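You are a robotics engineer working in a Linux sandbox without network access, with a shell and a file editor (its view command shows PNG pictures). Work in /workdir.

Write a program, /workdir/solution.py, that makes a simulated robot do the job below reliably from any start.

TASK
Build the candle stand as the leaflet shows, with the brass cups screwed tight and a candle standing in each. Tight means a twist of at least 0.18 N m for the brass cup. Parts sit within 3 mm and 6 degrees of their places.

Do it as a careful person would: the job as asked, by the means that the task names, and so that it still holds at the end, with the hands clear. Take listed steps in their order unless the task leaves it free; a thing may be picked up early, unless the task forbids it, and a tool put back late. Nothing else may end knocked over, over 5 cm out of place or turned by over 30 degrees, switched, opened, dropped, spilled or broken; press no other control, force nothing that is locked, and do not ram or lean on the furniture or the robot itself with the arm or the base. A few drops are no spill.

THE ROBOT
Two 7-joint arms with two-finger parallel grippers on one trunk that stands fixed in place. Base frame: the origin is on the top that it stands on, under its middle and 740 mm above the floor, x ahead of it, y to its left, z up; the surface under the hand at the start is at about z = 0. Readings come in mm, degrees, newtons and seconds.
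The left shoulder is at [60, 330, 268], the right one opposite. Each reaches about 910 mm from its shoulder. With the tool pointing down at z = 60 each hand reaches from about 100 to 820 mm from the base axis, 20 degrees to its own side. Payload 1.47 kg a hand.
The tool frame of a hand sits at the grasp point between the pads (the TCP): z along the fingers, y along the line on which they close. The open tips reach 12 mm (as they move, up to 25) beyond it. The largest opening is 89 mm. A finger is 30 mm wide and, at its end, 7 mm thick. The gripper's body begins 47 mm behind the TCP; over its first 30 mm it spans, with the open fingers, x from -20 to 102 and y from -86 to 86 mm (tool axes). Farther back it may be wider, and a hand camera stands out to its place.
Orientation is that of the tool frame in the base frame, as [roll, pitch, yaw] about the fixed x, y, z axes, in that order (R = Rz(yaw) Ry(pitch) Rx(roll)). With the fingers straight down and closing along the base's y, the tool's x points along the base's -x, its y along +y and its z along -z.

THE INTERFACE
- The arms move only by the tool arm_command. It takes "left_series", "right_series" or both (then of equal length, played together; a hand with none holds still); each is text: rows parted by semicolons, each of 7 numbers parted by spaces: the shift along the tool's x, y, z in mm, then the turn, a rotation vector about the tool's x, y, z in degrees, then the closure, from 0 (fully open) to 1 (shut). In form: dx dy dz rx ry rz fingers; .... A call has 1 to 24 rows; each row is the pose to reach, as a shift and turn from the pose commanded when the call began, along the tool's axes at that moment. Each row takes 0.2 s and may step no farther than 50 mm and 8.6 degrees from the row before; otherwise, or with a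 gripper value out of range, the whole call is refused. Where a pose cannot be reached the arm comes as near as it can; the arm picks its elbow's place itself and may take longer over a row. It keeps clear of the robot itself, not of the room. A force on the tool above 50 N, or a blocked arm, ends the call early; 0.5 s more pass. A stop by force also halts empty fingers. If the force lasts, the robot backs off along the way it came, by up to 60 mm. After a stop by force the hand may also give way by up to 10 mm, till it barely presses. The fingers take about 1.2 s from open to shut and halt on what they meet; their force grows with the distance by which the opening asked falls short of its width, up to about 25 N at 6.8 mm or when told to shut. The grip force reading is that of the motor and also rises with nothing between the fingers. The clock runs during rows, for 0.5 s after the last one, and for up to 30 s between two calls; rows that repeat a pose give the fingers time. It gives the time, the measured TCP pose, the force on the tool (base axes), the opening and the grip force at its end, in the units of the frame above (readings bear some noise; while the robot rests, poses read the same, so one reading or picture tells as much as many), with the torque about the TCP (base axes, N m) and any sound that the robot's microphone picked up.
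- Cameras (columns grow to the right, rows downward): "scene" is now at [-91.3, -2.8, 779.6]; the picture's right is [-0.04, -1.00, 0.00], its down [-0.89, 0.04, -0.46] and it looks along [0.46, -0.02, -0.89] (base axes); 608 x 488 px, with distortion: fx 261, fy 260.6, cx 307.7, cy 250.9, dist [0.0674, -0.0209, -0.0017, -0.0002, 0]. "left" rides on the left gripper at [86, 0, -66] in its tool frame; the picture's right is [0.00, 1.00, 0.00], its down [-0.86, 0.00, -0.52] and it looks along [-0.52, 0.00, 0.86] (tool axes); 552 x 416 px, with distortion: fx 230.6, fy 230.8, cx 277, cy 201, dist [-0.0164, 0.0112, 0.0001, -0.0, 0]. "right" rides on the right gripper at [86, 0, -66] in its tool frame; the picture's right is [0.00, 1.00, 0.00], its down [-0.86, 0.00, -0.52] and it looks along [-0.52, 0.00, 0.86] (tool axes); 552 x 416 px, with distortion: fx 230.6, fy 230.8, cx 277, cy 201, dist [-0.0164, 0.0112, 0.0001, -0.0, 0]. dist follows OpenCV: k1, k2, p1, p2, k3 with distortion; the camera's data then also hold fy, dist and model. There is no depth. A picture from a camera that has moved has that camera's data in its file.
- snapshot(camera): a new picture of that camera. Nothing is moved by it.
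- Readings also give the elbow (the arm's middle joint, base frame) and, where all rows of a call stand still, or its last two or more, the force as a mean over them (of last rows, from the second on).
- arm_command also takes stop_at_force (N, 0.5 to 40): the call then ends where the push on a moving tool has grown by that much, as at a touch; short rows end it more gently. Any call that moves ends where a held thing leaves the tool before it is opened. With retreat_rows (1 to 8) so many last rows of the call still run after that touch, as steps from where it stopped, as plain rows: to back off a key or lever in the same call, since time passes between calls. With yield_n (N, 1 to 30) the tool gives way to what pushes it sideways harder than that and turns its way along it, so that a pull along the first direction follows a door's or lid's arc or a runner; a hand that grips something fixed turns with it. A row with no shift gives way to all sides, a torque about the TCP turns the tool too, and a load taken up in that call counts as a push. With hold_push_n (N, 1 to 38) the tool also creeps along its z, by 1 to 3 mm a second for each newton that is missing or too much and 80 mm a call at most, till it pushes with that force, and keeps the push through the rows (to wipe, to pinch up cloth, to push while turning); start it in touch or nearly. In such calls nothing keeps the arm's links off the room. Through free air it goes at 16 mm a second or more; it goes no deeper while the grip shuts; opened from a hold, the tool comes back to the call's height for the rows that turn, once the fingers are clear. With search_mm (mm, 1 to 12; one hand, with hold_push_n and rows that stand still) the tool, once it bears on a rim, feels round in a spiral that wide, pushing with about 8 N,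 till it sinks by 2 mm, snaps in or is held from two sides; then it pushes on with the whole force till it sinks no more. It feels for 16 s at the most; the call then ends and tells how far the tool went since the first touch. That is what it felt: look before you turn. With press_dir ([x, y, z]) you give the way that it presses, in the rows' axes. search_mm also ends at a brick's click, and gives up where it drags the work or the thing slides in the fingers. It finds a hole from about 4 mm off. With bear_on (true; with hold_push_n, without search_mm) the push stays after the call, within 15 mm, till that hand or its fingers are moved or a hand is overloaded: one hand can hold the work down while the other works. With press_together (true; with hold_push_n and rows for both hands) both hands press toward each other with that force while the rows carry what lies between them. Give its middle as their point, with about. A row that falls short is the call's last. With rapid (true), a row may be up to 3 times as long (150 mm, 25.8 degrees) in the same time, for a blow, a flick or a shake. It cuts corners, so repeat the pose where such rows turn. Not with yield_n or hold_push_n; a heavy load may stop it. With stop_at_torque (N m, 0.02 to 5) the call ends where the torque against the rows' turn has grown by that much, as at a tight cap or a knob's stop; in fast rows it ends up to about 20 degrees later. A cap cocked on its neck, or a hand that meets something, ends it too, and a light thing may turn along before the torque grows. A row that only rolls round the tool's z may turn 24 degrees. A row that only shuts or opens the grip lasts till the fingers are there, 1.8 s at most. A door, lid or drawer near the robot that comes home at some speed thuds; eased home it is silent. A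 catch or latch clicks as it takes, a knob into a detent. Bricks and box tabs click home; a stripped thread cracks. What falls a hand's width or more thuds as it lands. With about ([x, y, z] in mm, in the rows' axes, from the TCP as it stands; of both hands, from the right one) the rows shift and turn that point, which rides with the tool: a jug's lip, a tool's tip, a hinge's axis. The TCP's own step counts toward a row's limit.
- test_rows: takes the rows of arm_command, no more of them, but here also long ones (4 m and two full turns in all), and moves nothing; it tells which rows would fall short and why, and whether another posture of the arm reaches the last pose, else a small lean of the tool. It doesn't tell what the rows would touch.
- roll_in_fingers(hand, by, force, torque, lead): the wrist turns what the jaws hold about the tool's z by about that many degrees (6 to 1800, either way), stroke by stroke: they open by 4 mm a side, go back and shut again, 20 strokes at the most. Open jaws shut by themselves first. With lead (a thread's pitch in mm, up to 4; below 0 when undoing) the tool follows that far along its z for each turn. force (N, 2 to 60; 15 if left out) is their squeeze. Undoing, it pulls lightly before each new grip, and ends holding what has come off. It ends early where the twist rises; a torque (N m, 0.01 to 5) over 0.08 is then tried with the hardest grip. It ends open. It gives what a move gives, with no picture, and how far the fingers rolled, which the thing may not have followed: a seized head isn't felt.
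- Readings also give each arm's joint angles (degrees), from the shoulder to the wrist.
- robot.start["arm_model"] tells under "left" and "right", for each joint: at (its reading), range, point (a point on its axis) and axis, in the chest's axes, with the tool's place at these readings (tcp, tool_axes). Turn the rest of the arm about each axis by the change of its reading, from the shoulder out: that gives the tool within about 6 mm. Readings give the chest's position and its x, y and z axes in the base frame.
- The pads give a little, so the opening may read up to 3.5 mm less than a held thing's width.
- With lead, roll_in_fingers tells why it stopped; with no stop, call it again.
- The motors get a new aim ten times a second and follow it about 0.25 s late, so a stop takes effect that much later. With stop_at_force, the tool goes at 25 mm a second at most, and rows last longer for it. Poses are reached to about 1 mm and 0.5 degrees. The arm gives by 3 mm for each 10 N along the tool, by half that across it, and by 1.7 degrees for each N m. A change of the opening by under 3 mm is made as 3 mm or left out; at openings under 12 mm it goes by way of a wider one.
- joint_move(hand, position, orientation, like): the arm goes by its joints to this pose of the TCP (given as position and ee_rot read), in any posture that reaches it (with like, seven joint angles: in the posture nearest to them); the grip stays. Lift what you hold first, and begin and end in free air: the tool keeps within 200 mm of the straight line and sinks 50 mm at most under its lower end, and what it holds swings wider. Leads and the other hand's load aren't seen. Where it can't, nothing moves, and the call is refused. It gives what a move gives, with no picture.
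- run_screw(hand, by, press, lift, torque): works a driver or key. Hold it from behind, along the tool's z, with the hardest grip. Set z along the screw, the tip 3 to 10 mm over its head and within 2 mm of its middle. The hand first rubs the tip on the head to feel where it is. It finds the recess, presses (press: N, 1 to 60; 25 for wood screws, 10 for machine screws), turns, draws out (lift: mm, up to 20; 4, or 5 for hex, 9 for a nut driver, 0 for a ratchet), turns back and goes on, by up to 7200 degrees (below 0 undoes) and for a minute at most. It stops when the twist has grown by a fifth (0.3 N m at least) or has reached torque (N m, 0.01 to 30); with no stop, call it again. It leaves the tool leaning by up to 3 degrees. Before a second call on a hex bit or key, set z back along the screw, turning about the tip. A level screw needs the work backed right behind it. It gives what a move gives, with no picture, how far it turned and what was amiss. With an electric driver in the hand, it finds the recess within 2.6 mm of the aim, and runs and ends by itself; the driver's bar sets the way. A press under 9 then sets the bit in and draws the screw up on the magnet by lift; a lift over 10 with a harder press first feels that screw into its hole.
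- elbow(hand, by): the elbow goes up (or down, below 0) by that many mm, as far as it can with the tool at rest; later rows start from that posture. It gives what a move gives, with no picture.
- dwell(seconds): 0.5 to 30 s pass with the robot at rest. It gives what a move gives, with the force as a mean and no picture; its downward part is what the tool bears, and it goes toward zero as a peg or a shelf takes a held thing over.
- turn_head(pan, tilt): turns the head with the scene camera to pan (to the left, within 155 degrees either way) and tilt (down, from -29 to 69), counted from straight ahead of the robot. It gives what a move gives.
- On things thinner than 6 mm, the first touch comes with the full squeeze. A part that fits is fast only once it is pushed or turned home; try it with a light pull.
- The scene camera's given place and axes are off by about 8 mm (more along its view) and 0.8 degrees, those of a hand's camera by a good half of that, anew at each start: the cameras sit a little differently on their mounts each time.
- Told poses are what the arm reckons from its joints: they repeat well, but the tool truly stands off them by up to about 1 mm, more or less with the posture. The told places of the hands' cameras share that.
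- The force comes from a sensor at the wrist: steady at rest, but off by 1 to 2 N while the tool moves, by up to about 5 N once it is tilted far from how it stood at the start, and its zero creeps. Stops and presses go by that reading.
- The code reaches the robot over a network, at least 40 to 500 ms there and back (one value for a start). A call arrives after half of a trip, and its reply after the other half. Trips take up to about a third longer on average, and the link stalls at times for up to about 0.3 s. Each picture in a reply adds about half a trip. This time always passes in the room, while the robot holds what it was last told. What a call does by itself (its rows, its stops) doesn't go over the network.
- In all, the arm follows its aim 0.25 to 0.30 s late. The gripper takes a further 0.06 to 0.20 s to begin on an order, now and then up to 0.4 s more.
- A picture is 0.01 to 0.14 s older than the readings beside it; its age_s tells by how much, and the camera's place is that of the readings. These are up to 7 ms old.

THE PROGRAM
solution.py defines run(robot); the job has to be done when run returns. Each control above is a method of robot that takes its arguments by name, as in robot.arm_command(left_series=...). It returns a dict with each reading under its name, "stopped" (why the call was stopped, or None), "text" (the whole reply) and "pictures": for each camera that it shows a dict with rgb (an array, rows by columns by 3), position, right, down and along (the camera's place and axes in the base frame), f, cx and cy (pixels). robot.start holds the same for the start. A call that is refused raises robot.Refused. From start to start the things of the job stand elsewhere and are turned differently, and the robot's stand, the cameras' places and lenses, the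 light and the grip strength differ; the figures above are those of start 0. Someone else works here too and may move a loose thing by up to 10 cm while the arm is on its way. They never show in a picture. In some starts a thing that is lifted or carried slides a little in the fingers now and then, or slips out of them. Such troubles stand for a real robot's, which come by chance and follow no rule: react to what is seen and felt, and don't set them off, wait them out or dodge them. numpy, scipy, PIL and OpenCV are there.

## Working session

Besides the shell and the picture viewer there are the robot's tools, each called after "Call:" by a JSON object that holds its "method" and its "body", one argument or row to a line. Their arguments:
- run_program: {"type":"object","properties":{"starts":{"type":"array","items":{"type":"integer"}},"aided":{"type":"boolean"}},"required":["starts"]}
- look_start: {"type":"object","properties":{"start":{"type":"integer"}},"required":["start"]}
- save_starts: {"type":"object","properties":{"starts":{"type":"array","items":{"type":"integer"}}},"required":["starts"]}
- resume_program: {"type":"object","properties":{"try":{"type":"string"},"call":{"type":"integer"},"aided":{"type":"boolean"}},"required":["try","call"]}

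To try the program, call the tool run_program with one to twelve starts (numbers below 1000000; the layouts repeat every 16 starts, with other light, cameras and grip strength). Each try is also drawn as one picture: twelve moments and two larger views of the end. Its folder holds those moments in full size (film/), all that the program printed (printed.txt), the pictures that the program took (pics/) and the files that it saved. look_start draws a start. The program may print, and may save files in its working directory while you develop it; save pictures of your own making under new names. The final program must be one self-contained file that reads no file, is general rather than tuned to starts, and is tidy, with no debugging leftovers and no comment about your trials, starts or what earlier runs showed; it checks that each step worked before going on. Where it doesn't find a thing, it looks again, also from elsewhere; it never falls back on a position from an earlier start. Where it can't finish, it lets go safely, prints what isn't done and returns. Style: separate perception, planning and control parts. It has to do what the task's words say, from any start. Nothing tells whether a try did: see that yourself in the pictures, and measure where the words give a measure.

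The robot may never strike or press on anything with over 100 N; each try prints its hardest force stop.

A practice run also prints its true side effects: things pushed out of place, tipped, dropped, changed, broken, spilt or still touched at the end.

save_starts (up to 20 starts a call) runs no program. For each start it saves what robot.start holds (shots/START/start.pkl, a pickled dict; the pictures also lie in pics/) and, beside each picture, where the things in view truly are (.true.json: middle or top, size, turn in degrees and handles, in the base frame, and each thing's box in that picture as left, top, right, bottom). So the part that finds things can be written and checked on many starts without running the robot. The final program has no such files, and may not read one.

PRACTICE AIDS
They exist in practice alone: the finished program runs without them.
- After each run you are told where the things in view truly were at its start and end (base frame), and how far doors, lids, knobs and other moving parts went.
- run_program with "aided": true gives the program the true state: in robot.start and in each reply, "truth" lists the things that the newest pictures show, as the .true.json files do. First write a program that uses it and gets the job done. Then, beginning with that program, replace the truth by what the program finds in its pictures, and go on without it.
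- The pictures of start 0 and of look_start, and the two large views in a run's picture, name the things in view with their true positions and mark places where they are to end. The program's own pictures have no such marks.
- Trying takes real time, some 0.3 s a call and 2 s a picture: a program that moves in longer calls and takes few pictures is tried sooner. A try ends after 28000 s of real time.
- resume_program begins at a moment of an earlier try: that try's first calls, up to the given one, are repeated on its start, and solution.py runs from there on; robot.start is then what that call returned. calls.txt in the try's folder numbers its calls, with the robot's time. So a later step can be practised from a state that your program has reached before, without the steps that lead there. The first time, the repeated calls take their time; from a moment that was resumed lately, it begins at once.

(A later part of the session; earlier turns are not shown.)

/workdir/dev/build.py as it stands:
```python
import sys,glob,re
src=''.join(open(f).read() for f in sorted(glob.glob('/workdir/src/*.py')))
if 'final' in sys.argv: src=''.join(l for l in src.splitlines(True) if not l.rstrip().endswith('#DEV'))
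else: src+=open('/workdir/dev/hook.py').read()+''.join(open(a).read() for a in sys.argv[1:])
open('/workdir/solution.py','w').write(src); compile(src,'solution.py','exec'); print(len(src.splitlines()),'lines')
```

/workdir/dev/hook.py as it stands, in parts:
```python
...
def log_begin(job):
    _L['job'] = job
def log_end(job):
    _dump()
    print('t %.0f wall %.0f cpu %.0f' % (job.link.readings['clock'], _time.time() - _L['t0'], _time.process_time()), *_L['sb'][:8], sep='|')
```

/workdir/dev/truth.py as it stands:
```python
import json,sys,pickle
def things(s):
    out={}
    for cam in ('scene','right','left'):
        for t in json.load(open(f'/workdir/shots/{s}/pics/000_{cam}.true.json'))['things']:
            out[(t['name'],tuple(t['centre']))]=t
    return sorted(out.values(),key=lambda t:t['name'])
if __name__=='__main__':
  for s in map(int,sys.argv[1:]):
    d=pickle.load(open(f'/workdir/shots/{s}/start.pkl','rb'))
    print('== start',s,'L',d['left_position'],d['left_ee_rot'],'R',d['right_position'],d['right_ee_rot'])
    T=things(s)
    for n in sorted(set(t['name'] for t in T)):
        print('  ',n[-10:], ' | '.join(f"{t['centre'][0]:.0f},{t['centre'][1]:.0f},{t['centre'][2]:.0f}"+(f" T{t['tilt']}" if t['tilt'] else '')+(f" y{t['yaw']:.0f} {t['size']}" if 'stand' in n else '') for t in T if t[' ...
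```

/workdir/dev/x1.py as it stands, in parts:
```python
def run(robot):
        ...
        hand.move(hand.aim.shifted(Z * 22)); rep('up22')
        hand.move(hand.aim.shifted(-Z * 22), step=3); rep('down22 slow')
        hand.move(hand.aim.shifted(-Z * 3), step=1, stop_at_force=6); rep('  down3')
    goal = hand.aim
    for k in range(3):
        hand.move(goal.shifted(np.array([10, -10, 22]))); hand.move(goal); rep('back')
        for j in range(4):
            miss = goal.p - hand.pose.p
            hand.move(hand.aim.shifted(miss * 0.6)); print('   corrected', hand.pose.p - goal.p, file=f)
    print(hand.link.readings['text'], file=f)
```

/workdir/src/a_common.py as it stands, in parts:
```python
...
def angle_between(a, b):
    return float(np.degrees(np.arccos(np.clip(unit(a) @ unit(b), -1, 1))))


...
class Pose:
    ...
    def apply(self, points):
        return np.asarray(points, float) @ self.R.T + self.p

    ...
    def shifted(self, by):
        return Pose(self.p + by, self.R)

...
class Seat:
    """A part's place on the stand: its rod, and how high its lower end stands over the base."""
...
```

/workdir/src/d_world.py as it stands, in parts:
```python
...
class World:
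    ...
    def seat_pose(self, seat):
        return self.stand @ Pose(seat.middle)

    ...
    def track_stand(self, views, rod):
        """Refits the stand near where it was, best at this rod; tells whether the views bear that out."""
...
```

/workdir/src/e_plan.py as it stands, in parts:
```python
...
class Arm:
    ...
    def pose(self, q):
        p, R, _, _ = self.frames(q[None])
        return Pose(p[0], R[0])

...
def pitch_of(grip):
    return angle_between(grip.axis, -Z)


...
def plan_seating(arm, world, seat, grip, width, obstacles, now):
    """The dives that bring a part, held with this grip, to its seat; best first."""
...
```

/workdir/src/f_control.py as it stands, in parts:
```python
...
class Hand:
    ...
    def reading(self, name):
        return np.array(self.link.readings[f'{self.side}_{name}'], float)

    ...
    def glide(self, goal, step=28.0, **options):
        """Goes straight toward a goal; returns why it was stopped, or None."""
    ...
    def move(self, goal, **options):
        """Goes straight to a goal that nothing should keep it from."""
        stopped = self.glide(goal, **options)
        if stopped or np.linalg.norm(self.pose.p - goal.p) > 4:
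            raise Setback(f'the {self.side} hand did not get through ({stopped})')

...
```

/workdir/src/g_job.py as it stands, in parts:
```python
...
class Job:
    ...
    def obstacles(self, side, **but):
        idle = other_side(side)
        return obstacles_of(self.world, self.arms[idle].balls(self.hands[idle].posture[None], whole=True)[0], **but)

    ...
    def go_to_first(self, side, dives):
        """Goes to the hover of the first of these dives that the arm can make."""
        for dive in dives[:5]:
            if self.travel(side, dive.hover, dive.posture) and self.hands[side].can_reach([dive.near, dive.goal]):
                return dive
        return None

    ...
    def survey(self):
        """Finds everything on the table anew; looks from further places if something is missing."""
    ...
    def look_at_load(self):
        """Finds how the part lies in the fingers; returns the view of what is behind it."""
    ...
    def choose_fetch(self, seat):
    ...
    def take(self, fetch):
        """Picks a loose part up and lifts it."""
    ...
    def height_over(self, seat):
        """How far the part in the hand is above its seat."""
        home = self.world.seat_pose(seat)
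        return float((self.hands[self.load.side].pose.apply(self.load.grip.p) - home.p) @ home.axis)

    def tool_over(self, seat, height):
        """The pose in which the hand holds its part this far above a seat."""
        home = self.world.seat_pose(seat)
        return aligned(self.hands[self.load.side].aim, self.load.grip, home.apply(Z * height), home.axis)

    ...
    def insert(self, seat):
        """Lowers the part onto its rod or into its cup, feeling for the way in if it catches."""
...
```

```bash
cd /workdir; paste <(head -66 runs/008_start0/x.txt | cut -c1-75) <(head -66 runs/008_start4/x.txt | sed 's/.*err//; s/corrected//') | expand -t 78; tail -22 runs/008_start0/x.txt | cut -c1-200
```

```text
swing err [-0.3 -0.4 -0.2] [ 0.1 -0.3  0. ]                                    [-0.1  0.2 -0.3] [-0.  -0.1  0. ]
still1 err [ 0.  -0.1 -0.3] [ 0.  -0.3  0. ]                                   [-0.1  0.2 -0.4] [-0.  -0.1  0. ]
still1 err [ 0.  -0.2 -0.3] [ 0.  -0.3  0. ]                                   [-0.1  0.2 -0.4] [-0.  -0.1  0. ]
still1 err [ 0.  -0.2 -0.3] [ 0.  -0.3  0. ]                                   [-0.1  0.2 -0.4] [-0.  -0.1  0. ]
still1 err [ 0.  -0.2 -0.3] [ 0.  -0.3  0. ]                                   [-0.1  0.2 -0.4] [-0.  -0.1  0. ]
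still8 err [ 0.  -0.2 -0.3] [ 0.  -0.3  0. ]                                   [-0.1  0.2 -0.4] [-0.  -0.1  0. ]
still8 err [ 0.  -0.2 -0.3] [ 0.  -0.3  0. ]                                   [-0.1  0.2 -0.4] [-0.  -0.1  0. ]
still8 err [ 0.  -0.2 -0.3] [ 0.  -0.3  0. ]                                   [-0.1  0.2 -0.4] [-0.  -0.1  0. ]
down2 err [ 0.  -0.3  0.8] [ 0.  -0.2  0. ]                                    [-0.2  0.2 -0.3] [-0.  -0.1  0. ]
down2 err [-0.1 -0.5  0.4] [ 0.  -0.2  0. ]                                    [-0.1  0.2 -0.1] [-0.  -0.1  0. ]
down2 err [ 0.  -0.2  0.2] [ 0.  -0.2  0. ]                                    [-0.2  0.2 -0.2] [-0.  -0.1  0. ]
down2 err [ 0.1 -0.4  0. ] [ 0.  -0.2  0. ]                                    [-0.2  0.  -0.2] [-0.  -0.1  0. ]
down2 err [ 0.  -0.3  0. ] [ 0.  -0.2  0. ]                                    [-0.1  0.2 -0.1] [-0.  -0.1  0. ]
down2 err [-0.1 -0.4  0.3] [ 0.  -0.2  0. ]                                    [-0.3  0.1 -0.1] [-0.  -0.1  0. ]
down2 guarded err [ 0.1 -0.2  0. ] [ 0.  -0.3  0. ]                            [-0.3  0.2  0.2] [-0.  -0.1  0. ]
down2 guarded err [0.1 0.  0. ] [ 0.  -0.2  0. ]                               [-0.1  0.2  0. ] [-0.  -0.1  0. ]
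down2 guarded err [ 0.2  0.  -0.3] [ 0.  -0.2  0. ]                            [-0.4  0.1  0. ] [-0.  -0.1  0. ]
down2 guarded err [ 0.1 -0.3 -0.2] [ 0.  -0.2  0. ]                            [-0.2 -0.1 -0.1] [-0.  -0.1  0. ]
half [1. 0. 0.] err [-0.4 -0.3  0. ] [ 0.  -0.3  0. ]                          [ 0.4 -0.3  0.1] [-0.  -0.1  0. ]
half [1. 0. 0.] err [ 0.1 -0.4  0.1] [ 0.  -0.2  0. ]                          [-0.2 -0.3  0.1] [-0.  -0.1  0. ]
half [1. 0. 0.] err [-0.5 -0.4  0.1] [ 0.  -0.3  0. ]                          [ 0.1 -0.6  0.2] [-0.  -0.1  0. ]
half [-1. -0. -0.] err [ 0.  -0.4  0.1] [ 0.  -0.3  0. ]                       [-0.3 -0.3  0.1] [-0.  -0.1  0. ]
half [-1. -0. -0.] err [ 0.5 -0.4  0.1] [ 0.  -0.3  0. ]                       [ 0.3 -0.3  0.1] [-0.  -0.1  0. ]
half [-1. -0. -0.] err [-0.2 -0.1  0.1] [ 0.  -0.3  0. ]                       [-0.3  0.2  0.2] [-0.  -0.1  0. ]
half [0. 1. 0.] err [ 0.1  0.3 -0.3] [ 0.  -0.2  0. ]                          [-0.2 -0.4  0.1] [-0.  -0.1  0. ]
half [0. 1. 0.] err [ 0.1 -0.3 -0.2] [ 0.  -0.3  0. ]                          [0.  0.  0.2] [-0.  -0.1  0. ]
half [0. 1. 0.] err [ 0.1  0.3 -0.2] [ 0.  -0.2  0. ]                          [ 0.1 -0.6  0.2] [-0.  -0.1  0. ]
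half [-0. -1. -0.] err [ 0.1 -0.2  0.1] [-0.  -0.3 -0.1]                       [0.1 0.  0.2] [-0.  -0.1  0. ]
half [-0. -1. -0.] err [0.  0.6 0.1] [ 0.  -0.3  0. ]                          [0.1 0.5 0.2] [-0.  -0.1  0. ]
half [-0. -1. -0.] err [-0.1 -0.3  0. ] [ 0.  -0.3  0. ]                       [-0.3 -0.2 -0.1] [-0.  -0.1  0. ]
up22 err [0.2 0.2 0.2] [ 0.1 -0.3  0. ]                                        [-0.6 -0.4  0. ] [ 0.  -0.2  0. ]
down22 err [-0.5  0.  -0.4] [ 0.  -0.2  0. ]                                   [-0.2 -0.2 -0.1] [ 0.  -0.1  0. ]
  still3 err [-0.4  0.1  0. ] [ 0.  -0.3  0. ]                                 [-0.2 -0.2  0. ] [ 0.  -0.1  0. ]
  down3 err [-0.3 -0.1  0.2] [ 0.  -0.2  0. ]                                  [-0.2 -0.2  0. ] [ 0.  -0.1  0. ]
up22 err [-0.2 -0.2  0.1] [ 0.1 -0.3  0. ]                                     [-0.4 -0.2 -0.1] [ 0.  -0.2  0. ]
down22 err [ 0.   0.  -0.3] [ 0.  -0.2  0. ]                                   [0.2 0.  0. ] [ 0.  -0.1  0. ]
  still3 err [ 0.   0.  -0.1] [ 0.  -0.3  0. ]                                 [0.2 0.  0. ] [ 0.  -0.1  0. ]
  down3 err [ 0.2  0.  -0.6] [ 0.  -0.2  0. ]                                  [ 0.1 -0.1  0. ] [ 0.  -0.1  0. ]
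up22 err [-0.5 -0.5  0.4] [ 0.1 -0.3  0. ]                                     [0.1 0.1 0.3] [ 0.  -0.2  0. ]
down22 err [-0.1 -0.1  0.1] [ 0.  -0.2  0. ]                                   [0.4 0.1 0.1] [ 0.  -0.1  0. ]
  still3 err [-0.2 -0.2  0.1] [ 0.  -0.3  0. ]                                 [0.4 0.1 0.3] [ 0.  -0.1  0. ]
  down3 err [-0.2 -0.4  0. ] [ 0.  -0.2  0. ]                                  [0.2 0.  0.1] [ 0.  -0.1  0. ]
up22 err [-0.2 -0.3  0.4] [ 0.1 -0.3  0. ]                                     [0.1 0.  0.7] [ 0.1 -0.2  0. ]
down22 slow err [ 0.1  0.  -0.2] [ 0.  -0.2  0. ]                              [0.6 0.  0. ] [ 0.  -0.1  0. ]
  down3 err [ 0.  -0.5  0. ] [ 0.  -0.2  0. ]                                  [ 0.1 -0.3 -0.1] [ 0.  -0.1  0. ]
up22 err [ 0.1 -0.2  0.2] [ 0.1 -0.3  0. ]                                     [ 0.3 -0.4 -0.2] [ 0.  -0.2  0. ]
down22 slow err [-0.6 -0.1 -0.1] [ 0.  -0.2  0. ]                              [ 0.3 -0.2 -0.5] [-0.1 -0.1 -0. ]
  down3 err [-0.4  0.2 -0.2] [ 0.  -0.2  0. ]                                  [ 0.2  0.1 -0.1] [ 0.  -0.1  0. ]
up22 err [ 0.  -0.2 -0.3] [ 0.1 -0.3 -0.1]                                     [ 0.4 -0.2  0. ] [ 0.  -0.2  0. ]
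down22 slow err [-0.1 -0.2  0.1] [ 0.  -0.2  0. ]                              [-0.2  0.1  0. ] [ 0.  -0.1  0. ]
  down3 err [ 0.1 -0.2  0.1] [ 0.  -0.2  0. ]                                  [0.1 0.2 0.4] [ 0.  -0.1  0. ]
back err [-0.5 -0.2  0.2] [-0.  -0.3 -0.1]                                     [0.1 0.3 0.1] [-0.1 -0.1 -0.1]
   corrected [ 0.5 -0.3  0. ]                                                     [0.  0.1 0.2]
   corrected [ 0.4 -0.2  0. ]                                                     [0.  0.1 0.2]
   corrected [-0.6  0.8  0. ]                                                     [-0.3 -0.8 -0.5]
   corrected [ 0.8 -0.3  0.1]                                                     [-0.2  0.4  0.5]
back err [ 0.5 -0.6  0.1] [ 0.  -0.3  0. ]                                     [0.  0.2 0.5] [-0.1 -0.1 -0.1]
   corrected [ 0.2  0.5 -0.2]                                                     [-0.3 -0.3 -0.8]
   corrected [ 0.2  0.4 -0.2]                                                     [-0.1 -0.1  0.3]
   corrected [-0.6 -0.7  0.1]                                                     [-0.2 -0.1  0.2]
   corrected [ 0.3  0.4 -0.3]                                                     [-0.1 -0.1  0.2]
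back err [0.4 0.4 0.2] [-0.1 -0.2 -0. ]                                        [ 0.2 -0.4  0.6] [-0.1 -0.1 -0.1]
   corrected [ 0.2  0.3 -0.7]                                                     [ 0.1 -0.3  0.2]
   corrected [ 0.1 -0.7  0.3]                                                     [ 0.   0.8 -1.1]
   corrected [0.  0.5 0.3]                                                        [ 0.1 -0.4  0. ]
   corrected [0.1 0.4 0.3]                                                        [ 0.1 -0.3 -0.1]
   corrected [0.1 0.4 0.3]
clock: 82.4
left_position: [267.3, 672.5, 333.7]
left_ee_rot: [-179.9, 0.0, 180.0]
left_ft_force: [0.3, -0.2, -0.2]
left_torque: [0.03, 0.03, 0.0]
left_width: 88.7
left_gripper_force: 0.1
left_joint angles: [-94.8, -18.1, 30.4, 115.2, 9.1, 80.7, 112.8]
left_elbow: [89.8, 285.1, 561.1]
right_position: [330.1, -59.6, 262.3]
right_ee_rot: [180.0, 0.3, 180.0]
right_ft_force: [0.0, -0.1, 0.5]
right_torque: [0.01, -0.01, -0.01]
right_width: 88.7
right_gripper_force: 0.0
right_joint angles: [43.8, -18.2, 1.1, 129.8, 0.2, 68.2, -135.1]
right_elbow: [28.9, -357.9, 563.0]
right joints allow a turn about the tool's z of: [350.0, -40.0]
chest position: [-0.3, 0.1, 267.9]
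chest axes: [[1.0, 0.0, 0.0], [0.0, 1.0, 0.0], [0.0, 0.0, 1.0]]
head pan, tilt: [-2.3, 62.4]
```

```bash
cd /workdir; cat > dev/x2.py <<'EOF'

def run(robot):
    job = Job(robot); log_begin(job)
    job.survey()
    world = job.world
    kind = ['knob', 'knob', 'ball', 'disc'][int(abs(world.stand.p[1]) / 7) % 4]
    seat = Seat(kind, 0, 0.0)
    job.take(job.choose_fetch(seat))
    load, side, hand = job.load, job.load.side, job.hands[job.load.side]
    dive = job.go_to_first(side, plan_seating(job.arms[side], world, seat, load.grip, load.width, job.obstacles(side, but_rod=0), hand.posture))
    f = open('x.txt', 'w', buffering=1)
    np.set_printoptions(precision=2)
    print(kind, side, pitch_of(load.grip), file=f)
    down = -Z
    def depth(): return seat.entry - job.height_over(seat)
    def off(): return (hand.pose.apply(load.grip.p) - world.seat_pose(seat).p) @ hand.aim.R[:, :2]
    def press(): return (down @ hand.aim.R).tolist()
    def touch(): return hand.glide(hand.aim.shifted(down * (4.5 - depth())), step=1.0, stop_at_force=3)
    def s_press():
        if touch(): hand.run([np.zeros(6)] * 7, hold_push_n=4, yield_n=1, press_dir=press())
    def s_circle():
        if touch():
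            a = np.radians(np.arange(1, 13) * 45); r = np.minimum(np.arange(1, 13) / 4, 1) * 1.2
            hand.run([np.r_[(np.array([ri * np.cos(ai), ri * np.sin(ai), 0]) @ hand.aim.R), 0, 0, 0] for ai, ri in zip(a, r)], hold_push_n=3, yield_n=1, press_dir=press())
    def s_yield():
        hand.glide(hand.aim.shifted(down * (5 - depth())), step=0.6, stop_at_force=7, yield_n=1)
    def s_hold():
        hand.run([np.zeros(6)] * 8, hold_push_n=4, yield_n=1, press_dir=press())
    def s_force():
        for k in range(4):
            zero = hand.reading('ft_force'); zt = hand.reading('torque')
            if not touch(): return
            hand.run([np.zeros(6)] * 3)
            print('     touch', k, 'depth %.1f' % depth(), 'off', off(), 'F', (hand.reading('ft_force') - zero) @ hand.aim.R, 'T', (hand.reading('torque') - zt) @ hand.aim.R, file=f)
            hand.run([np.r_[down @ hand.aim.R * 1.2, 0, 0, 0]] * 4)
            print('       more', 'depth %.1f' % depth(), 'off', off(), 'F', (hand.reading('ft_force') - zero) @ hand.aim.R, 'T', (hand.reading('torque') - zt) @ hand.aim.R, file=f)
            return
    for o in [(1.0, 0), (0, -1.0), (-1.7, 0), (0, 1.7), (1.8, -1.8), (0, 0)]:
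        for strategy in (s_force, s_press, s_circle, s_yield, s_hold):
            before = world.stand.apply(X * -100)
            hand.move(job.tool_over(seat, seat.entry + 22))
            view = job.look_at_load(); world.track_stand([view], 0)
            print('       (pitch %.1f grip %s rod moved %s)' % (pitch_of(load.grip), load.grip.p, (world.stand.apply(X * -100) - before)[:2]), file=f)
            goal = job.tool_over(seat, seat.entry + 1.5)
            shift = goal.R[:, :2] @ o; shift[2] = 0
            hand.move(goal.shifted(shift), step=12)
            at = off()
            try:
                strategy()
            except robot.Refused as e:
                print('refused', e, file=f)
            d = depth()
            print(strategy.__name__, o, 'start', at, 'depth %.1f' % d, 'off', off(), 'F', hand.reading('ft_force') @ hand.aim.R, 'rot %.1f' % angle_between(hand.pose.axis, goal.axis), file=f)
            if d > 3.5:
                try:
                    st = hand.glide(hand.aim.shifted(down * (40 - depth())), step=4, stop_at_force=8, yield_n=2)
                except robot.Refused as e:
                    print('refused', e, file=f); st = None
                print('       descent depth %.1f' % depth(), 'off', off(), 'rot %.1f' % angle_between(hand.pose.axis, goal.axis), bool(st), file=f)
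                hand.aim = hand.pose
            hand.glide(hand.aim.shifted(Z * (depth() + 4)), step=8)
    log_end(job)
EOF
python3 dev/build.py dev/x2.py; python3 - <<'EOF'
import sys; sys.path.insert(0,'/workdir/dev')
from truth import things
for s in range(16):
    T=things(s); b=[t for t in T if t['name'].endswith('base')]
    print(s, b[0]['centre'] if b else None, b and ['knob', 'knob', 'ball', 'disc'][int(abs(b[0]['centre'][1]) / 7) % 4], b and b[0]['tilt'])
EOF
```

```text
2166 lines
0 [306.0, 33.0, 83.0] knob 0
1 [139.0, 16.0, 81.0] ball 5
2 [302.0, -74.0, 83.0] ball 0
3 [305.0, -105.0, 83.0] disc 0
4 [302.0, -124.0, 83.0] knob 0
5 [238.0, -5.0, 83.0] knob 0
6 [194.0, 23.0, 81.0] disc 4
7 [252.0, 76.0, 83.0] ball 0
8 [252.0, -74.0, 83.0] ball 0
9 [167.0, -23.0, 83.0] disc 0
10 [194.0, 25.0, 82.0] disc 3
11 [324.0, -166.0, 83.0] disc 0
12 [268.0, 49.0, 83.0] disc 0
13 [238.0, -37.0, 83.0] knob 0
14 [177.0, -32.0, 79.0] knob 7
15 [316.0, -26.0, 83.0] disc 0
```

Call:
{"method": "run_program", "body": {
  "starts": [0,4,8,11],
  "aided": false
}}

```text
start 0: the program ran to its end; ended at 314 s after 220 calls; force stops 0; side effects: candles knob1 is still touched; picture: runs/009_start0/film.png
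truly, at the start (base frame, mm): candle stand base middle [306.0, 33.0, 83.0], turned -91.0 degrees; pine knob middle [441.0, 206.0, 26.0], turned 90.0 degrees; white ball middle [445.0, -123.0, 27.0], turned -44.0 degrees; pine knob middle [375.0, 378.0, 26.0], turned -29.0 degrees; grey disc middle [204.0, -231.0, 16.0], turned -90.0 degrees; white ball middle [375.0, -365.0, 27.0], turned 177.0 degrees; grey disc middle [279.0, 242.0, 19.0], turned 176.0 degrees; pine knob middle [163.0, -64.0, 17.0], turned 148.0 degrees; white ball middle [112.0, 86.0, 19.0], turned -120.0 degrees; red candle middle [509.0, -199.0, 68.0], turned -91.0 degrees; red candle middle [508.0, -259.0, 68.0], turned -91.0 degrees; red candle middle [508.0, -319.0, 68.0], turned -91.0 degrees; brass cup middle [423.0, 137.0, 27.0], turned 108.0 degrees; brass cup middle [485.0, 97.0, 27.0], turned 8.0 degrees; brass cup middle [513.0, 184.0, 27.0], turned -174.0 degrees; candle stand work board middle [391.0, 33.0, 15.0], turned -91.0 degrees
truly, at the end (base frame, mm): candle stand base middle [304.0, 36.0, 83.0], turned -91.0 degrees; pine knob middle [441.0, 206.0, 26.0], turned 90.0 degrees; white ball middle [445.0, -123.0, 27.0], turned -44.0 degrees; pine knob middle [375.0, 378.0, 26.0], turned -29.0 degrees; grey disc middle [204.0, -231.0, 16.0], turned -91.0 degrees; white ball middle [375.0, -365.0, 27.0], turned 177.0 degrees; grey disc middle [279.0, 242.0, 19.0], turned 176.0 degrees; pine knob middle [303.0, -64.0, 139.0], turned 155.0 degrees; white ball middle [112.0, 86.0, 19.0], turned -120.0 degrees; red candle middle [509.0, -199.0, 68.0], turned -91.0 degrees; red candle middle [508.0, -259.0, 68.0], turned -91.0 degrees; red candle middle [508.0, -319.0, 68.0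], turned -91.0 degrees; brass cup middle [423.0, 137.0, 27.0], turned 108.0 degrees; brass cup middle [485.0, 97.0, 27.0], turned 8.0 degrees; brass cup middle [513.0, 184.0, 27.0], turned -174.0 degrees; candle stand work board middle [391.0, 33.0, 15.0], turned -91.0 degrees
t 314 wall 605 cpu 18

start 4: the program crashed; ended at 120 s after 66 calls; force stops 0; side effects: candles knob2 is still touched; picture: runs/009_start4/film.png
truly, at the start (base frame, mm): candle stand base middle [302.0, -124.0, 83.0], turned -90.0 degrees; pine knob middle [473.0, 27.0, 26.0], turned -50.0 degrees; white ball middle [433.0, -261.0, 27.0], turned -116.0 degrees; pine knob middle [483.0, 142.0, 26.0], turned 79.0 degrees; grey disc middle [120.0, -132.0, 10.0], turned 68.0 degrees; white ball middle [440.0, -396.0, 27.0], turned 11.0 degrees; grey disc middle [241.0, 252.0, 19.0], turned -176.0 degrees; pine knob middle [196.0, -92.0, 20.0], turned -117.0 degrees; white ball middle [305.0, -519.0, 27.0], turned -44.0 degrees; red candle middle [507.0, -354.0, 68.0], turned -90.0 degrees; red candle middle [507.0, -414.0, 68.0], turned -90.0 degrees; red candle middle [507.0, -474.0, 68.0], turned -90.0 degrees; brass cup middle [499.0, -108.0, 27.0], turned -100.0 degrees; brass cup middle [439.0, -45.0, 27.0], turned 81.0 degrees; brass cup middle [549.0, -246.0, 27.0], turned -98.0 degrees; candle stand work board middle [387.0, -124.0, 15.0], turned -90.0 degrees
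truly, at the end (base frame, mm): candle stand base middle [302.0, -124.0, 83.0], turned -90.0 degrees; pine knob middle [473.0, 27.0, 26.0], turned -50.0 degrees; white ball middle [433.0, -261.0, 27.0], turned -116.0 degrees; pine knob middle [303.0, -224.0, 138.0], turned 48.0 degrees; grey disc middle [120.0, -132.0, 10.0], turned 68.0 degrees; white ball middle [440.0, -396.0, 27.0], turned 11.0 degrees; grey disc middle [241.0, 252.0, 19.0], turned -176.0 degrees; pine knob middle [196.0, -92.0, 20.0], turned -117.0 degrees; white ball middle [305.0, -519.0, 27.0], turned -44.0 degrees; red candle middle [507.0, -354.0, 68.0], turned -90.0 degrees; red candle middle [507.0, -414.0, 68.0], turned -90.0 degrees; red candle middle [507.0, -474.0, 68.0], turned -90.0 degrees; brass cup middle [499.0, -108.0, 27.0], turned -100.0 degrees; brass cup middle [439.0, -45.0, 27.0], turned 81.0 degrees; brass cup middle [549.0, -246.0, 27.0], turned -98.0 degrees; candle stand work board middle [387.0, -124.0, 15.0], turned -90.0 degrees
Traceback (most recent call last):
  File "solution.py", line 2150, in run
    hand.move(goal.shifted(shift), step=12)
    ~~~~~~~~~^^^^^^^^^^^^^^^^^^^^^^^^^^^^^^
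  File "solution.py", line 1588, in move
    raise Setback(f'the {self.side} hand did not get through ({stopped})')
<run_path>.Setback: the left hand did not get through (None)

start 8: the program ran to its end; ended at 335 s after 225 calls; force stops 0; side effects: candles ball3 is still touched; picture: runs/009_start8/film.png
truly, at the start (base frame, mm): candle stand base middle [252.0, -74.0, 83.0], turned -90.0 degrees; pine knob middle [475.0, 91.0, 26.0], turned -99.0 degrees; white ball middle [422.0, -62.0, 27.0], turned -89.0 degrees; pine knob middle [328.0, 189.0, 26.0], turned -45.0 degrees; grey disc middle [150.0, -47.0, 15.0], turned -176.0 degrees; white ball middle [480.0, -495.0, 27.0], turned 154.0 degrees; grey disc middle [173.0, 268.0, 19.0], turned 144.0 degrees; pine knob middle [183.0, 124.0, 26.0], turned -34.0 degrees; white ball middle [199.0, -418.0, 27.0], turned 76.0 degrees; red candle middle [457.0, -304.0, 68.0], turned -90.0 degrees; red candle middle [457.0, -364.0, 68.0], turned -90.0 degrees; red candle middle [457.0, -424.0, 68.0], turned -90.0 degrees; brass cup middle [500.0, -205.0, 27.0], turned 8.0 degrees; brass cup middle [381.0, 49.0, 27.0], turned -92.0 degrees; brass cup middle [414.0, -137.0, 27.0], turned -38.0 degrees; candle stand work board middle [337.0, -74.0, 15.0], turned -90.0 degrees
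truly, at the end (base frame, mm): candle stand base middle [252.0, -73.0, 83.0], turned -90.0 degrees; pine knob middle [475.0, 91.0, 26.0], turned -99.0 degrees; white ball middle [251.0, -172.0, 140.0], turned -114.0 degrees; pine knob middle [328.0, 189.0, 26.0], turned -45.0 degrees; grey disc middle [150.0, -47.0, 15.0], turned -176.0 degrees; white ball middle [480.0, -495.0, 27.0], turned 154.0 degrees; grey disc middle [173.0, 268.0, 19.0], turned 144.0 degrees; pine knob middle [183.0, 124.0, 26.0], turned -34.0 degrees; white ball middle [199.0, -418.0, 27.0], turned 76.0 degrees; red candle middle [457.0, -304.0, 68.0], turned -90.0 degrees; red candle middle [457.0, -364.0, 68.0], turned -90.0 degrees; red candle middle [457.0, -424.0, 68.0], turned -90.0 degrees; brass cup middle [500.0, -205.0, 27.0], turned 9.0 degrees; brass cup middle [381.0, 49.0, 27.0], turned -92.0 degrees; brass cup middle [414.0, -137.0, 27.0], turned -37.0 degrees; candle stand work board middle [337.0, -74.0, 15.0], turned -90.0 degrees
t 335 wall 621 cpu 20

start 11: the program crashed; ended at 133 s after 74 calls; force stops 0; side effects: candles disc2 is still touched; picture: runs/009_start11/film.png
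truly, at the start (base frame, mm): candle stand base middle [324.0, -166.0, 83.0], turned 79.0 degrees; pine knob middle [457.0, 35.0, 26.0], turned 116.0 degrees; white ball middle [475.0, -90.0, 27.0], turned -83.0 degrees; pine knob middle [429.0, 201.0, 26.0], turned 131.0 degrees; grey disc middle [131.0, -137.0, 10.0], turned 9.0 degrees; white ball middle [419.0, -371.0, 27.0], turned -19.0 degrees; grey disc middle [161.0, 28.0, 10.0], turned 50.0 degrees; pine knob middle [82.0, 119.0, 17.0], turned -28.0 degrees; white ball middle [176.0, -340.0, 19.0], turned 138.0 degrees; red candle middle [507.0, -254.0, 68.0], turned -90.0 degrees; red candle middle [507.0, -314.0, 68.0], turned -90.0 degrees; red candle middle [507.0, -374.0, 68.0], turned -90.0 degrees; brass cup middle [406.0, 108.0, 27.0], turned 12.0 degrees; brass cup middle [546.0, 55.0, 27.0], turned -69.0 degrees; brass cup middle [526.0, -167.0, 27.0], turned -173.0 degrees; candle stand work board middle [387.0, -24.0, 15.0], turned -90.0 degrees
truly, at the end (base frame, mm): candle stand base middle [323.0, -166.0, 83.0], turned 78.0 degrees; pine knob middle [457.0, 35.0, 26.0], turned 116.0 degrees; white ball middle [475.0, -90.0, 27.0], turned -83.0 degrees; pine knob middle [429.0, 201.0, 26.0], turned 131.0 degrees; grey disc middle [304.0, -264.0, 124.0], turned 13.0 degrees; white ball middle [419.0, -371.0, 27.0], turned -19.0 degrees; grey disc middle [161.0, 28.0, 10.0], turned 50.0 degrees; pine knob middle [82.0, 119.0, 17.0], turned -28.0 degrees; white ball middle [176.0, -340.0, 19.0], turned 138.0 degrees; red candle middle [507.0, -254.0, 68.0], turned -90.0 degrees; red candle middle [507.0, -314.0, 68.0], turned -90.0 degrees; red candle middle [507.0, -374.0, 68.0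], turned -90.0 degrees; brass cup middle [406.0, 108.0, 27.0], turned 12.0 degrees; brass cup middle [546.0, 55.0, 27.0], turned -69.0 degrees; brass cup middle [526.0, -167.0, 27.0], turned -173.0 degrees; candle stand work board middle [387.0, -24.0, 15.0], turned -90.0 degrees
Traceback (most recent call last):
  File "solution.py", line 2150, in run
    hand.move(goal.shifted(shift), step=12)
    ~~~~~~~~~^^^^^^^^^^^^^^^^^^^^^^^^^^^^^^
  File "solution.py", line 1588, in move
    raise Setback(f'the {self.side} hand did not get through ({stopped})')
<run_path>.Setback: the left hand did not get through (None)
```

```bash
cd /workdir; cat runs/009_start0/x.txt | sed -E 's/  +/ /g; s/\[ /[/g' | cut -c1-130
```

```text
knob left 0.0
 (pitch 1.1 grip [-0.62 0.65 9.68] rod moved [0.47 -1.01])
 touch 0 depth -0.0 off [2.19 0.55] F [0.26 0.15 0.01] T [0.03 -0.04 -0.01]
 more depth -0.0 off [2.41 0.56] F [-0.01 0.1 -2.4 ] T [0.02 -0.05 -0.01]
s_force (1.0, 0) start [2.49 -0.07] depth -0.0 off [2.41 0.56] F [0.37 -0.15 -2.5 ] rot 0.2
 (pitch 1.4 grip [-0.31 0.81 9.93] rod moved [-0.28 -0.33])
s_press (1.0, 0) start [3.82 -0.05] depth 0.8 off [4.16 0.06] F [0.46 -0.61 -4.39] rot 0.3
 (pitch 6.2 grip [0.42 0.69 9.98] rod moved [0.36 -0.1 ])
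s_circle (1.0, 0) start [9. 0.87] depth 5.4 off [7.21 0.81] F [0.12 -0.04 0.11] rot 0.2
 descent depth 13.8 off [6.66 0.28] rot 0.2 True
 (pitch 8.4 grip [0.32 0.54 9.97] rod moved [0.09 0.04])
s_yield (1.0, 0) start [12.55 1.7 ] depth 0.8 off [12.08 1.16] F [0.67 -0.13 -2.33] rot 0.3
 (pitch 8.3 grip [-0.23 0.93 9.91] rod moved [-0.38 0.12])
s_hold (1.0, 0) start [11.84 1.67] depth 0.9 off [12.33 1.4 ] F [0.94 0.79 -2.98] rot 0.1
 (pitch 10.7 grip [0.42 0.62 9.94] rod moved [0.4 0.32])
 touch 0 depth 1.3 off [12.8 0.85] F [0.5 0.12 -0.52] T [0. -0.04 -0. ]
 more depth 2.8 off [12.24 1.12] F [-0.16 1.93 -0.6 ] T [-0.02 -0.05 0.01]
s_force (0, -1.0) start [12.88 0.57] depth 2.8 off [12.24 1.12] F [-0.19 1.83 -0.2 ] rot 0.4
 (pitch 10.3 grip [-0.39 0.83 9.88] rod moved [-0.26 -0.03])
s_press (0, -1.0) start [14.23 0.36] depth 0.9 off [14.88 0.32] F [1.33 -0.27 -4.03] rot 0.6
 (pitch 11.0 grip [0.03 1.1 9.85] rod moved [-0.04 0.17])
s_circle (0, -1.0) start [13.22 0.89] depth 8.1 off [10.95 2.15] F [0.49 0.87 0.32] rot 0.6
 descent depth 39.4 off [5.47 1.31] rot 0.6 False
 (pitch 10.9 grip [0.11 0.64 9.83] rod moved [0.18 -0.2 ])
s_yield (0, -1.0) start [13.96 1.38] depth 3.7 off [12.77 1.19] F [0.24 0.27 0.36] rot 0.2
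 descent depth 14.5 off [11.57 1.37] rot 0.2 True
 (pitch 12.1 grip [-0.22 0.73 9.76] rod moved [0.07 0.01])
s_hold (0, -1.0) start [16.92 1.12] depth 1.2 off [16.52 1.61] F [0.97 0.99 -2.63] rot 0.3
 (pitch 12.7 grip [-0.23 0.83 9.69] rod moved [-0. -0.01])
s_force (-1.7, 0) start [13.91 1.52] depth 4.2 off [14.17 1.76] F [0.39 0.11 0.09] rot 0.2
 descent depth 39.0 off [6.51 0.99] rot 0.2 False
 (pitch 12.9 grip [-0.01 0.88 9.62] rod moved [-0.25 1.08])
s_press (-1.7, 0) start [15.58 1.81] depth 5.4 off [14.65 1.8 ] F [0.12 0.32 0.24] rot 0.2
 descent depth 39.6 off [7.13 1.07] rot 0.2 False
 (pitch 13.1 grip [0.43 0.89 9.58] rod moved [0.03 0.1 ])
s_circle (-1.7, 0) start [15.72 0.98] depth 4.9 off [15.07 1.16] F [0.54 0.91 0.46] rot 0.5
 descent depth 38.9 off [7.54 0.91] rot 0.3 False
 (pitch 13.3 grip [0.02 1.18 9.52] rod moved [-0.6 1.62])
s_yield (-1.7, 0) start [16.32 2.19] depth 4.3 off [15.3 2.14] F [0.51 0.65 0.24] rot 0.3
 descent depth 39.4 off [7.71 1.25] rot 0.3 False
 (pitch 13.4 grip [-0.06 0.81 9.48] rod moved [-0.17 0.16])
s_hold (-1.7, 0) start [17.5 2.03] depth 12.9 off [13.44 1.45] F [0.35 0.33 0.19] rot 0.1
 descent depth 40.9 off [7.31 0.61] rot 0.1 False
 (pitch 13.8 grip [0.4 1.01 9.48] rod moved [-0.24 0.3 ])
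 touch 0 depth 0.7 off [17.4 4.3] F [-0.02 -0.04 -0.31] T [-0. 0.01 -0. ]
 more depth 0.7 off [17.55 4.26] F [0.53 -0.07 -2.45] T [0. 0.04 0. ]
s_force (0, 1.7) start [18.23 4.48] depth 0.7 off [17.55 4.26] F [0.59 0.11 -2.12] rot 0.4
 (pitch 13.3 grip [-0.08 0.64 9.41] rod moved [0.16 0.22])
s_press (0, 1.7) start [17.92 4.13] depth 5.7 off [15.79 2.96] F [0.12 -0.26 0.13] rot 0.4
 descent depth 40.3 off [8.07 1.95] rot 0.4 False
 (pitch 13.8 grip [0.25 0.92 9.39] rod moved [0.05 -0.64])
s_circle (0, 1.7) start [18.53 4.52] depth 1.3 off [17.12 3.66] F [0.06 -2.41 -2.63] rot 0.2
 (pitch 13.6 grip [0.47 0.79 9.32] rod moved [-0.09 -0.19])
s_yield (0, 1.7) start [18.16 5.69] depth 0.6 off [17.26 5.68] F [1.71 -0.29 -1.86] rot 0.3
 (pitch 14.1 grip [0.37 0.86 9.33] rod moved [0.06 -0.16])
s_hold (0, 1.7) start [19.41 6.36] depth 0.5 off [19.08 5.76] F [1.86 -0.16 -3.46] rot 0.2
 (pitch 14.3 grip [-0.17 0.8 9.31] rod moved [0.01 0.52])
 touch 0 depth 0.8 off [18.78 0.1 ] F [-0.11 0.31 0.19] T [0.02 0.01 -0.01]
 more depth 0.8 off [18.99 0.11] F [1.05 0.35 -2.1 ] T [0.02 0.02 -0. ]
s_force (1.8, -1.8) start [19.46 -0.04] depth 0.8 off [18.99 0.11] F [1.22 0.09 -2.17] rot 0.5
 (pitch 14.1 grip [0.42 0.75 9.28] rod moved [-0.01 -0.01])
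s_press (1.8, -1.8) start [21.46 0.28] depth 0.5 off [21.69 0.05] F [1.49 0.03 -3.74] rot 0.7
 (pitch 14.4 grip [0.38 0.78 9.27] rod moved [-0.09 0.14])
s_circle (1.8, -1.8) start [20.3 0.13] depth 0.8 off [19.17 0.53] F [-0.23 -0.87 -3.9 ] rot 0.5
 (pitch 14.8 grip [0.76 0.84 9.28] rod moved [-0.12 -0.08])
s_yield (1.8, -1.8) start [20.5 1.68] depth 0.6 off [20.62 2.09] F [0.15 0.17 -4.3 ] rot 0.3
 (pitch 14.4 grip [0.34 0.64 9.22] rod moved [0.05 -0.02])
s_hold (1.8, -1.8) start [19.86 1.64] depth 0.5 off [20.9 1.24] F [1.39 0.07 -3.87] rot 0.4
 (pitch 14.5 grip [0.46 0.88 9.16] rod moved [0.19 -0.02])
s_force (0, 0) start [18.3 2.74] depth 4.0 off [17.41 2.84] F [0.04 0.4 0.33] rot 0.7
 descent depth 40.0 off [8.24 1.38] rot 0.7 False
 (pitch 15.1 grip [0.1 0.48 9.17] rod moved [-0.64 -0.12])
s_press (0, 0) start [20.6 1.45] depth 6.1 off [17.97 1.9 ] F [0.08 0.31 0.34] rot 0.2
 descent depth 40.2 off [9.22 0.75] rot 0.2 False
 (pitch 15.0 grip [0.69 0.74 9.16] rod moved [0.37 0.15])
s_circle (0, 0) start [19.88 1.83] depth 16.4 off [15.08 2.51] F [0.41 -0.66 0.3 ] rot 0.1
 descent depth 39.3 off [9.34 2.06] rot 0.2 False
 (pitch 15.4 grip [1.19 0.71 9.2 ] rod moved [-1.17 -0.16])
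s_yield (0, 0) start [20.45 2.6 ] depth 4.7 off [18.8 2.27] F [0.12 0.18 0.04] rot 0.3
 descent depth 40.3 off [10.07 1.17] rot 0.3 False
 (pitch 15.4 grip [0.04 0.87 9.19] rod moved [-0.23 0.14])
s_hold (0, 0) start [21.05 2.27] depth 13.3 off [16.74 1.91] F [0.6 0.16 0.48] rot 0.1
 descent depth 14.3 off [16.78 1.72] rot 0.1 True
```

```bash
cd /workdir; for s in 4 11; do cat runs/009_start$s/x.txt | sed -E 's/  +/ /g; s/\[ /[/g' | cut -c1-130; tail -5 runs/009_start$s/log.txt | cut -c1-250; done; grep -vE "pitch|descent" runs/009_start8/x.txt | sed -E 's/  +/ /g; s/\[ /[/g' | cut -c1-130
```

```text
knob left 0.10000015230632252
 (pitch 0.7 grip [-0.81 0.16 10.89] rod moved [1.43 -0.55])
 touch 0 depth 0.9 off [1.95 -0.04] F [-0.23 0.21 -0.4 ] T [0. -0.01 0.01]
 more depth 0.9 off [2.17 -0.03] F [-0.16 0.14 -2.6 ] T [0.01 0. 0.01]
s_force (1.0, 0) start [1.36 0.39] depth 0.9 off [2.17 -0.03] F [-0.18 -0.22 -2.7 ] rot 0.1
 (pitch 0.7 grip [-0.22 0.45 9.65] rod moved [-0.31 0.05])
s_press (1.0, 0) start [1.96 0.62] depth -0.6 off [2.58 0.41] F [0.13 -0.74 -3.1 ] rot 0.4
 (pitch 0.7 grip [-0.39 0.43 9.64] rod moved [0.19 0.01])
s_circle (1.0, 0) start [0.2 1.13] depth 4.2 off [0.37 0.98] F [-0.27 0.07 -0. ] rot 0.2
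 descent depth 13.5 off [-0.11 1.33] rot 0.2 True
 (pitch 1.7 grip [-0.39 0.53 9.62] rod moved [0.02 0.04])
s_yield (1.0, 0) start [3.05 0.8 ] depth 1.9 off [1.88 1.18] F [-0.35 -0.2 0.19] rot 0.1
 (pitch 1.2 grip [-0.47 0.17 9.57] rod moved [-0.07 0.79])
118   . 62 arm_c l [302.8, -222.9, 168.3] w 34.8 F [0.2, 0.0, -0.2] q [64 28  2 90 -1 61  7] 
118   pic 21 l
118 held knob [-0.47  0.17  9.57] [-0.08 -0.36 -0.05] pitch 1.7/1.2 q 0.69 at [ 302.46 -222.84  158.72]
118 track [0.09 0.72 0.  ] [-0.07  0.07  0.  ] sup 0.76 0.68 rod [ 302.71 -223.67   37.  ]
120   . 64 arm_c l [303.5, -223.8, 148.1] w 34.8 F [0.1, 0.1, 0.2] q [64 29  2 91 -1 58  7] 
disc left 0.0
 (pitch 1.3 grip [-0.01 1.04 15.99] rod moved [-1.34 -2.93])
 touch 0 depth 0.5 off [-0.19 -0.42] F [-0.16 -0.16 -0.4 ] T [-0.02 0. 0.01]
 more depth 0.5 off [0.03 -0.36] F [-0.01 -0.1 -2.7 ] T [-0.01 0.04 0.01]
s_force (1.0, 0) start [-1.39 0.38] depth 0.5 off [0.03 -0.36] F [0.06 0.03 -2.2 ] rot 0.4
 (pitch 1.2 grip [-0.09 0.95 16. ] rod moved [0.1 0.12])
s_press (1.0, 0) start [-0.72 0.15] depth 0.2 off [-0.94 0.57] F [-0.15 0.53 -3.79] rot 0.4
 (pitch 1.3 grip [0.35 1.1 16.03] rod moved [0.15 -0.48])
s_circle (1.0, 0) start [-1.66 -0.13] depth 12.3 off [-3.29 0.7 ] F [0.21 -0.88 0.6 ] rot 0.2
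 descent depth 13.9 off [-2.61 1.17] rot 0.3 True
 (pitch 2.0 grip [0.52 0.92 16.08] rod moved [-1.23 -0.02])
s_yield (1.0, 0) start [-2.39 -0.79] depth 2.4 off [-2.76 0.32] F [-0.64 0.09 0.62] rot 0.1
 (pitch 0.5 grip [-0.34 1.05 16.01] rod moved [-0.08 -0.09])
s_hold (1.0, 0) start [-0.61 -0.4 ] depth 0.5 off [0.62 -0.25] F [0.97 -0.4 -3.11] rot 0.2
 (pitch 1.3 grip [0.3 0.91 16.01] rod moved [0.11 -0.2 ])
131   . 69 arm_c l [302.7, -266.5, 161.0] w 47.5 F [0.1, 0.1, -0.4] q [66 39  3 73 -2 69 -2] 
131   pic 22 l
131 held disc [ 0.3   0.91 16.01] [ 0.64 -0.15  0.  ] pitch 0.5/1.3 q 0.83 at [ 301.9  -266.88  144.98]
131 track [ 0.28 -0.22  0.  ] [-0.02 -0.    0.  ] sup 0.84 0.78 rod [ 302.65 -267.59   37.  ]
133   . 71 arm_c l [303.9, -265.5, 139.4] w 47.5 F [-0.2, 0.2, -0.6] q [66 40  3 74 -2 68 -2] 
ball left 0.0
s_force (1.0, 0) start [0.54 0.85] depth 4.7 off [1.05 0.82] F [0.03 -0.1 -0. ] rot 0.2
s_press (1.0, 0) start [0.29 0.18] depth 6.0 off [0.47 0.48] F [-0. -0. 0.2] rot 0.2
s_circle (1.0, 0) start [2.88 0.12] depth 9.6 off [2.2 0.76] F [0.36 -2.08 -0.2 ] rot 0.1
s_yield (1.0, 0) start [3.41 -0.67] depth 5.1 off [3.13 -0.1 ] F [-0.05 -0.22 0.2 ] rot 0.1
s_hold (1.0, 0) start [2.63 0. ] depth 13.1 off [2.6 -0.06] F [0.08 -0.29 0. ] rot 0.3
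s_force (0, -1.0) start [1.43 -1.05] depth 4.2 off [1.61 -0.57] F [0.41 0.01 0.11] rot 0.1
s_press (0, -1.0) start [0.93 -2.12] depth 0.4 off [1.85 -1.71] F [0.28 -0.32 -4.3 ] rot 0.2
s_circle (0, -1.0) start [-0.12 0.05] depth 6.5 off [0.81 0.53] F [0.63 -1.18 0. ] rot 0.3
s_yield (0, -1.0) start [-1.06 -0.6 ] depth 4.5 off [-0.48 0.03] F [0.53 -0.06 -0.2 ] rot 0.3
s_hold (0, -1.0) start [-0.78 -0.25] depth 12.5 off [-1.34 -0.09] F [0.17 0.15 0.2 ] rot 0.4
 touch 0 depth 0.6 off [-2.55 0.22] F [0.18 0.47 -0.1 ] T [-0.01 0.04 0.01]
 more depth 1.0 off [-2.21 0.19] F [1.1 0.1 -1.21] T [-0. 0.04 0. ]
s_force (-1.7, 0) start [-3.44 0.32] depth 1.0 off [-2.21 0.19] F [1.54 0.02 -1.32] rot 0.5
s_press (-1.7, 0) start [-3.62 1.01] depth 3.8 off [-2.81 0.73] F [2.64 0.2 -0.24] rot 0.4
s_circle (-1.7, 0) start [-5.52 0.93] depth 6.0 off [-4.45 2.19] F [0.3 -1.56 -0.54] rot 0.3
s_yield (-1.7, 0) start [-3.3 0.95] depth 4.8 off [-2.42 1.15] F [1.04 -0.02 -0.32] rot 0.1
s_hold (-1.7, 0) start [-6.32 0.18] depth 0.6 off [-5.43 0.63] F [0.9 -0.4 -3.45] rot 0.4
 touch 0 depth 0.8 off [-4.13 3.53] F [0.28 -0.15 0.68] T [-0. -0.02 -0. ]
 more depth 0.8 off [-3.8 3.5] F [0.4 0.15 -1.62] T [0.04 -0.02 -0.01]
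s_force (0, 1.7) start [-3.65 3.41] depth 0.8 off [-3.8 3.5] F [0.26 0.05 -2.92] rot 0.3
s_press (0, 1.7) start [-4.96 2.07] depth 0.8 off [-4.3 1.97] F [-0.51 0.47 -4.78] rot 0.3
s_circle (0, 1.7) start [-4.56 2.73] depth 11.5 off [-4.24 1.88] F [0.95 -2.02 -0.18] rot 0.3
s_yield (0, 1.7) start [-4.75 3.23] depth 4.6 off [-5.04 2.7 ] F [0.14 -0.57 -0.32] rot 0.3
s_hold (0, 1.7) start [-4.89 3.37] depth 0.9 off [-4. 3.04] F [-0.08 0.31 -3.5 ] rot 0.1
 touch 0 depth 0.7 off [-2.13 -0.56] F [-0.21 -0.04 -0.49] T [-0. 0.01 0.01]
 more depth 0.8 off [-1.91 -0.61] F [-0.38 -0.04 -2.69] T [-0.01 0.02 0. ]
s_force (1.8, -1.8) start [-2.05 -0.64] depth 0.8 off [-1.91 -0.61] F [-0.04 -0.15 -2.5 ] rot 0.1
s_press (1.8, -1.8) start [-1.09 -0.25] depth 1.0 off [0.25 -0.33] F [0.5 0.52 -3.21] rot 0.2
s_circle (1.8, -1.8) start [-1.15 -0.73] depth 0.8 off [-2.36 -0.49] F [-0.38 -1.25 -3.22] rot 0.5
s_yield (1.8, -1.8) start [-0.75 1.04] depth 0.9 off [-0.34 1.14] F [-0.63 -0.22 -2.59] rot 0.2
s_hold (1.8, -1.8) start [-1.89 1.04] depth 1.0 off [-0.56 0.77] F [1.41 -0.92 -3.05] rot 0.4
s_force (0, 0) start [-0.85 0.62] depth 4.5 off [-0.3 0.74] F [0.61 -0.35 -0.1 ] rot 0.2
s_press (0, 0) start [-0.28 0.08] depth 7.5 off [-0.72 0.86] F [0.22 -0.05 0.1 ] rot 0.2
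s_circle (0, 0) start [0.45 0.01] depth 10.9 off [-0.01 1.02] F [0.08 -0.29 -0. ] rot 0.2
s_yield (0, 0) start [0.03 1.14] depth 4.6 off [0.25 0.97] F [0.2 -0.36 -0.1 ] rot 0.5
s_hold (0, 0) start [-1.42 1.13] depth 12.7 off [-1.41 0.77] F [0.49 -0.28 0.09] rot 0.2
```

```bash
cd /workdir; grep -hE "yield|hold_push|stopped" runs/009_start4/log.txt | sed -E 's/  +/ /g' | cut -c1-520 | head -14; grep -h "commanded" runs/00[79]_start*/log.txt | sed -E 's/.*(the commanded.*)/\1/' | cut -c1-200 | sort | uniq -c | sort -rn | head -5
```

```text
90 . 41 arm_c l [304.4, -225.8, 143.0] w 34.8 F [0.2, 0.2, 1.0] q [66 30 1 90 0 59 6] {'stop_at_force': 3} stopped in row 6 (left hand): the force on the tool changed by as much as was asked; the commanded pose now lies on the row's line, as far along as the tool got
98 . 48 arm_c l [303.7, -225.3, 143.2] w 34.8 F [0.1, 0.3, 0.9] q [66 30 1 90 0 59 6] {'stop_at_force': 3} stopped in row 5 (left hand): the force on the tool changed by as much as was asked; the commanded pose now lies on the row's line, as far along as the tool got
101 . 49 arm_c l [303.8, -225.6, 143.2] w 34.8 F [0.7, 0.3, 3.1] q [66 30 1 90 0 59 6] {'hold_push_n': 4, 'yield_n': 1}
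108 . 55 arm_c l [302.8, -224.5, 129.1] w 34.8 F [0.0, -0.1, 0.2] q [65 31 2 91 0 58 6] {'stop_at_force': 8, 'yield_n': 2} stopped in row 5 (left hand): the force on the tool changed by as much as was asked; the commanded pose now lies on the row's line, as far along as the tool got
116 . 60 arm_c l [303.0, -224.2, 140.7] w 34.8 F [0.0, 0.4, -0.2] q [65 29 2 92 -1 57 7] {'stop_at_force': 7, 'yield_n': 1}
     69 the commanded pose now lies on the row's line, as far along as the tool got
      7 the commanded pose now lies on the row's line, as far along as the tool got)
      3 the commanded pose is now the measured one
```

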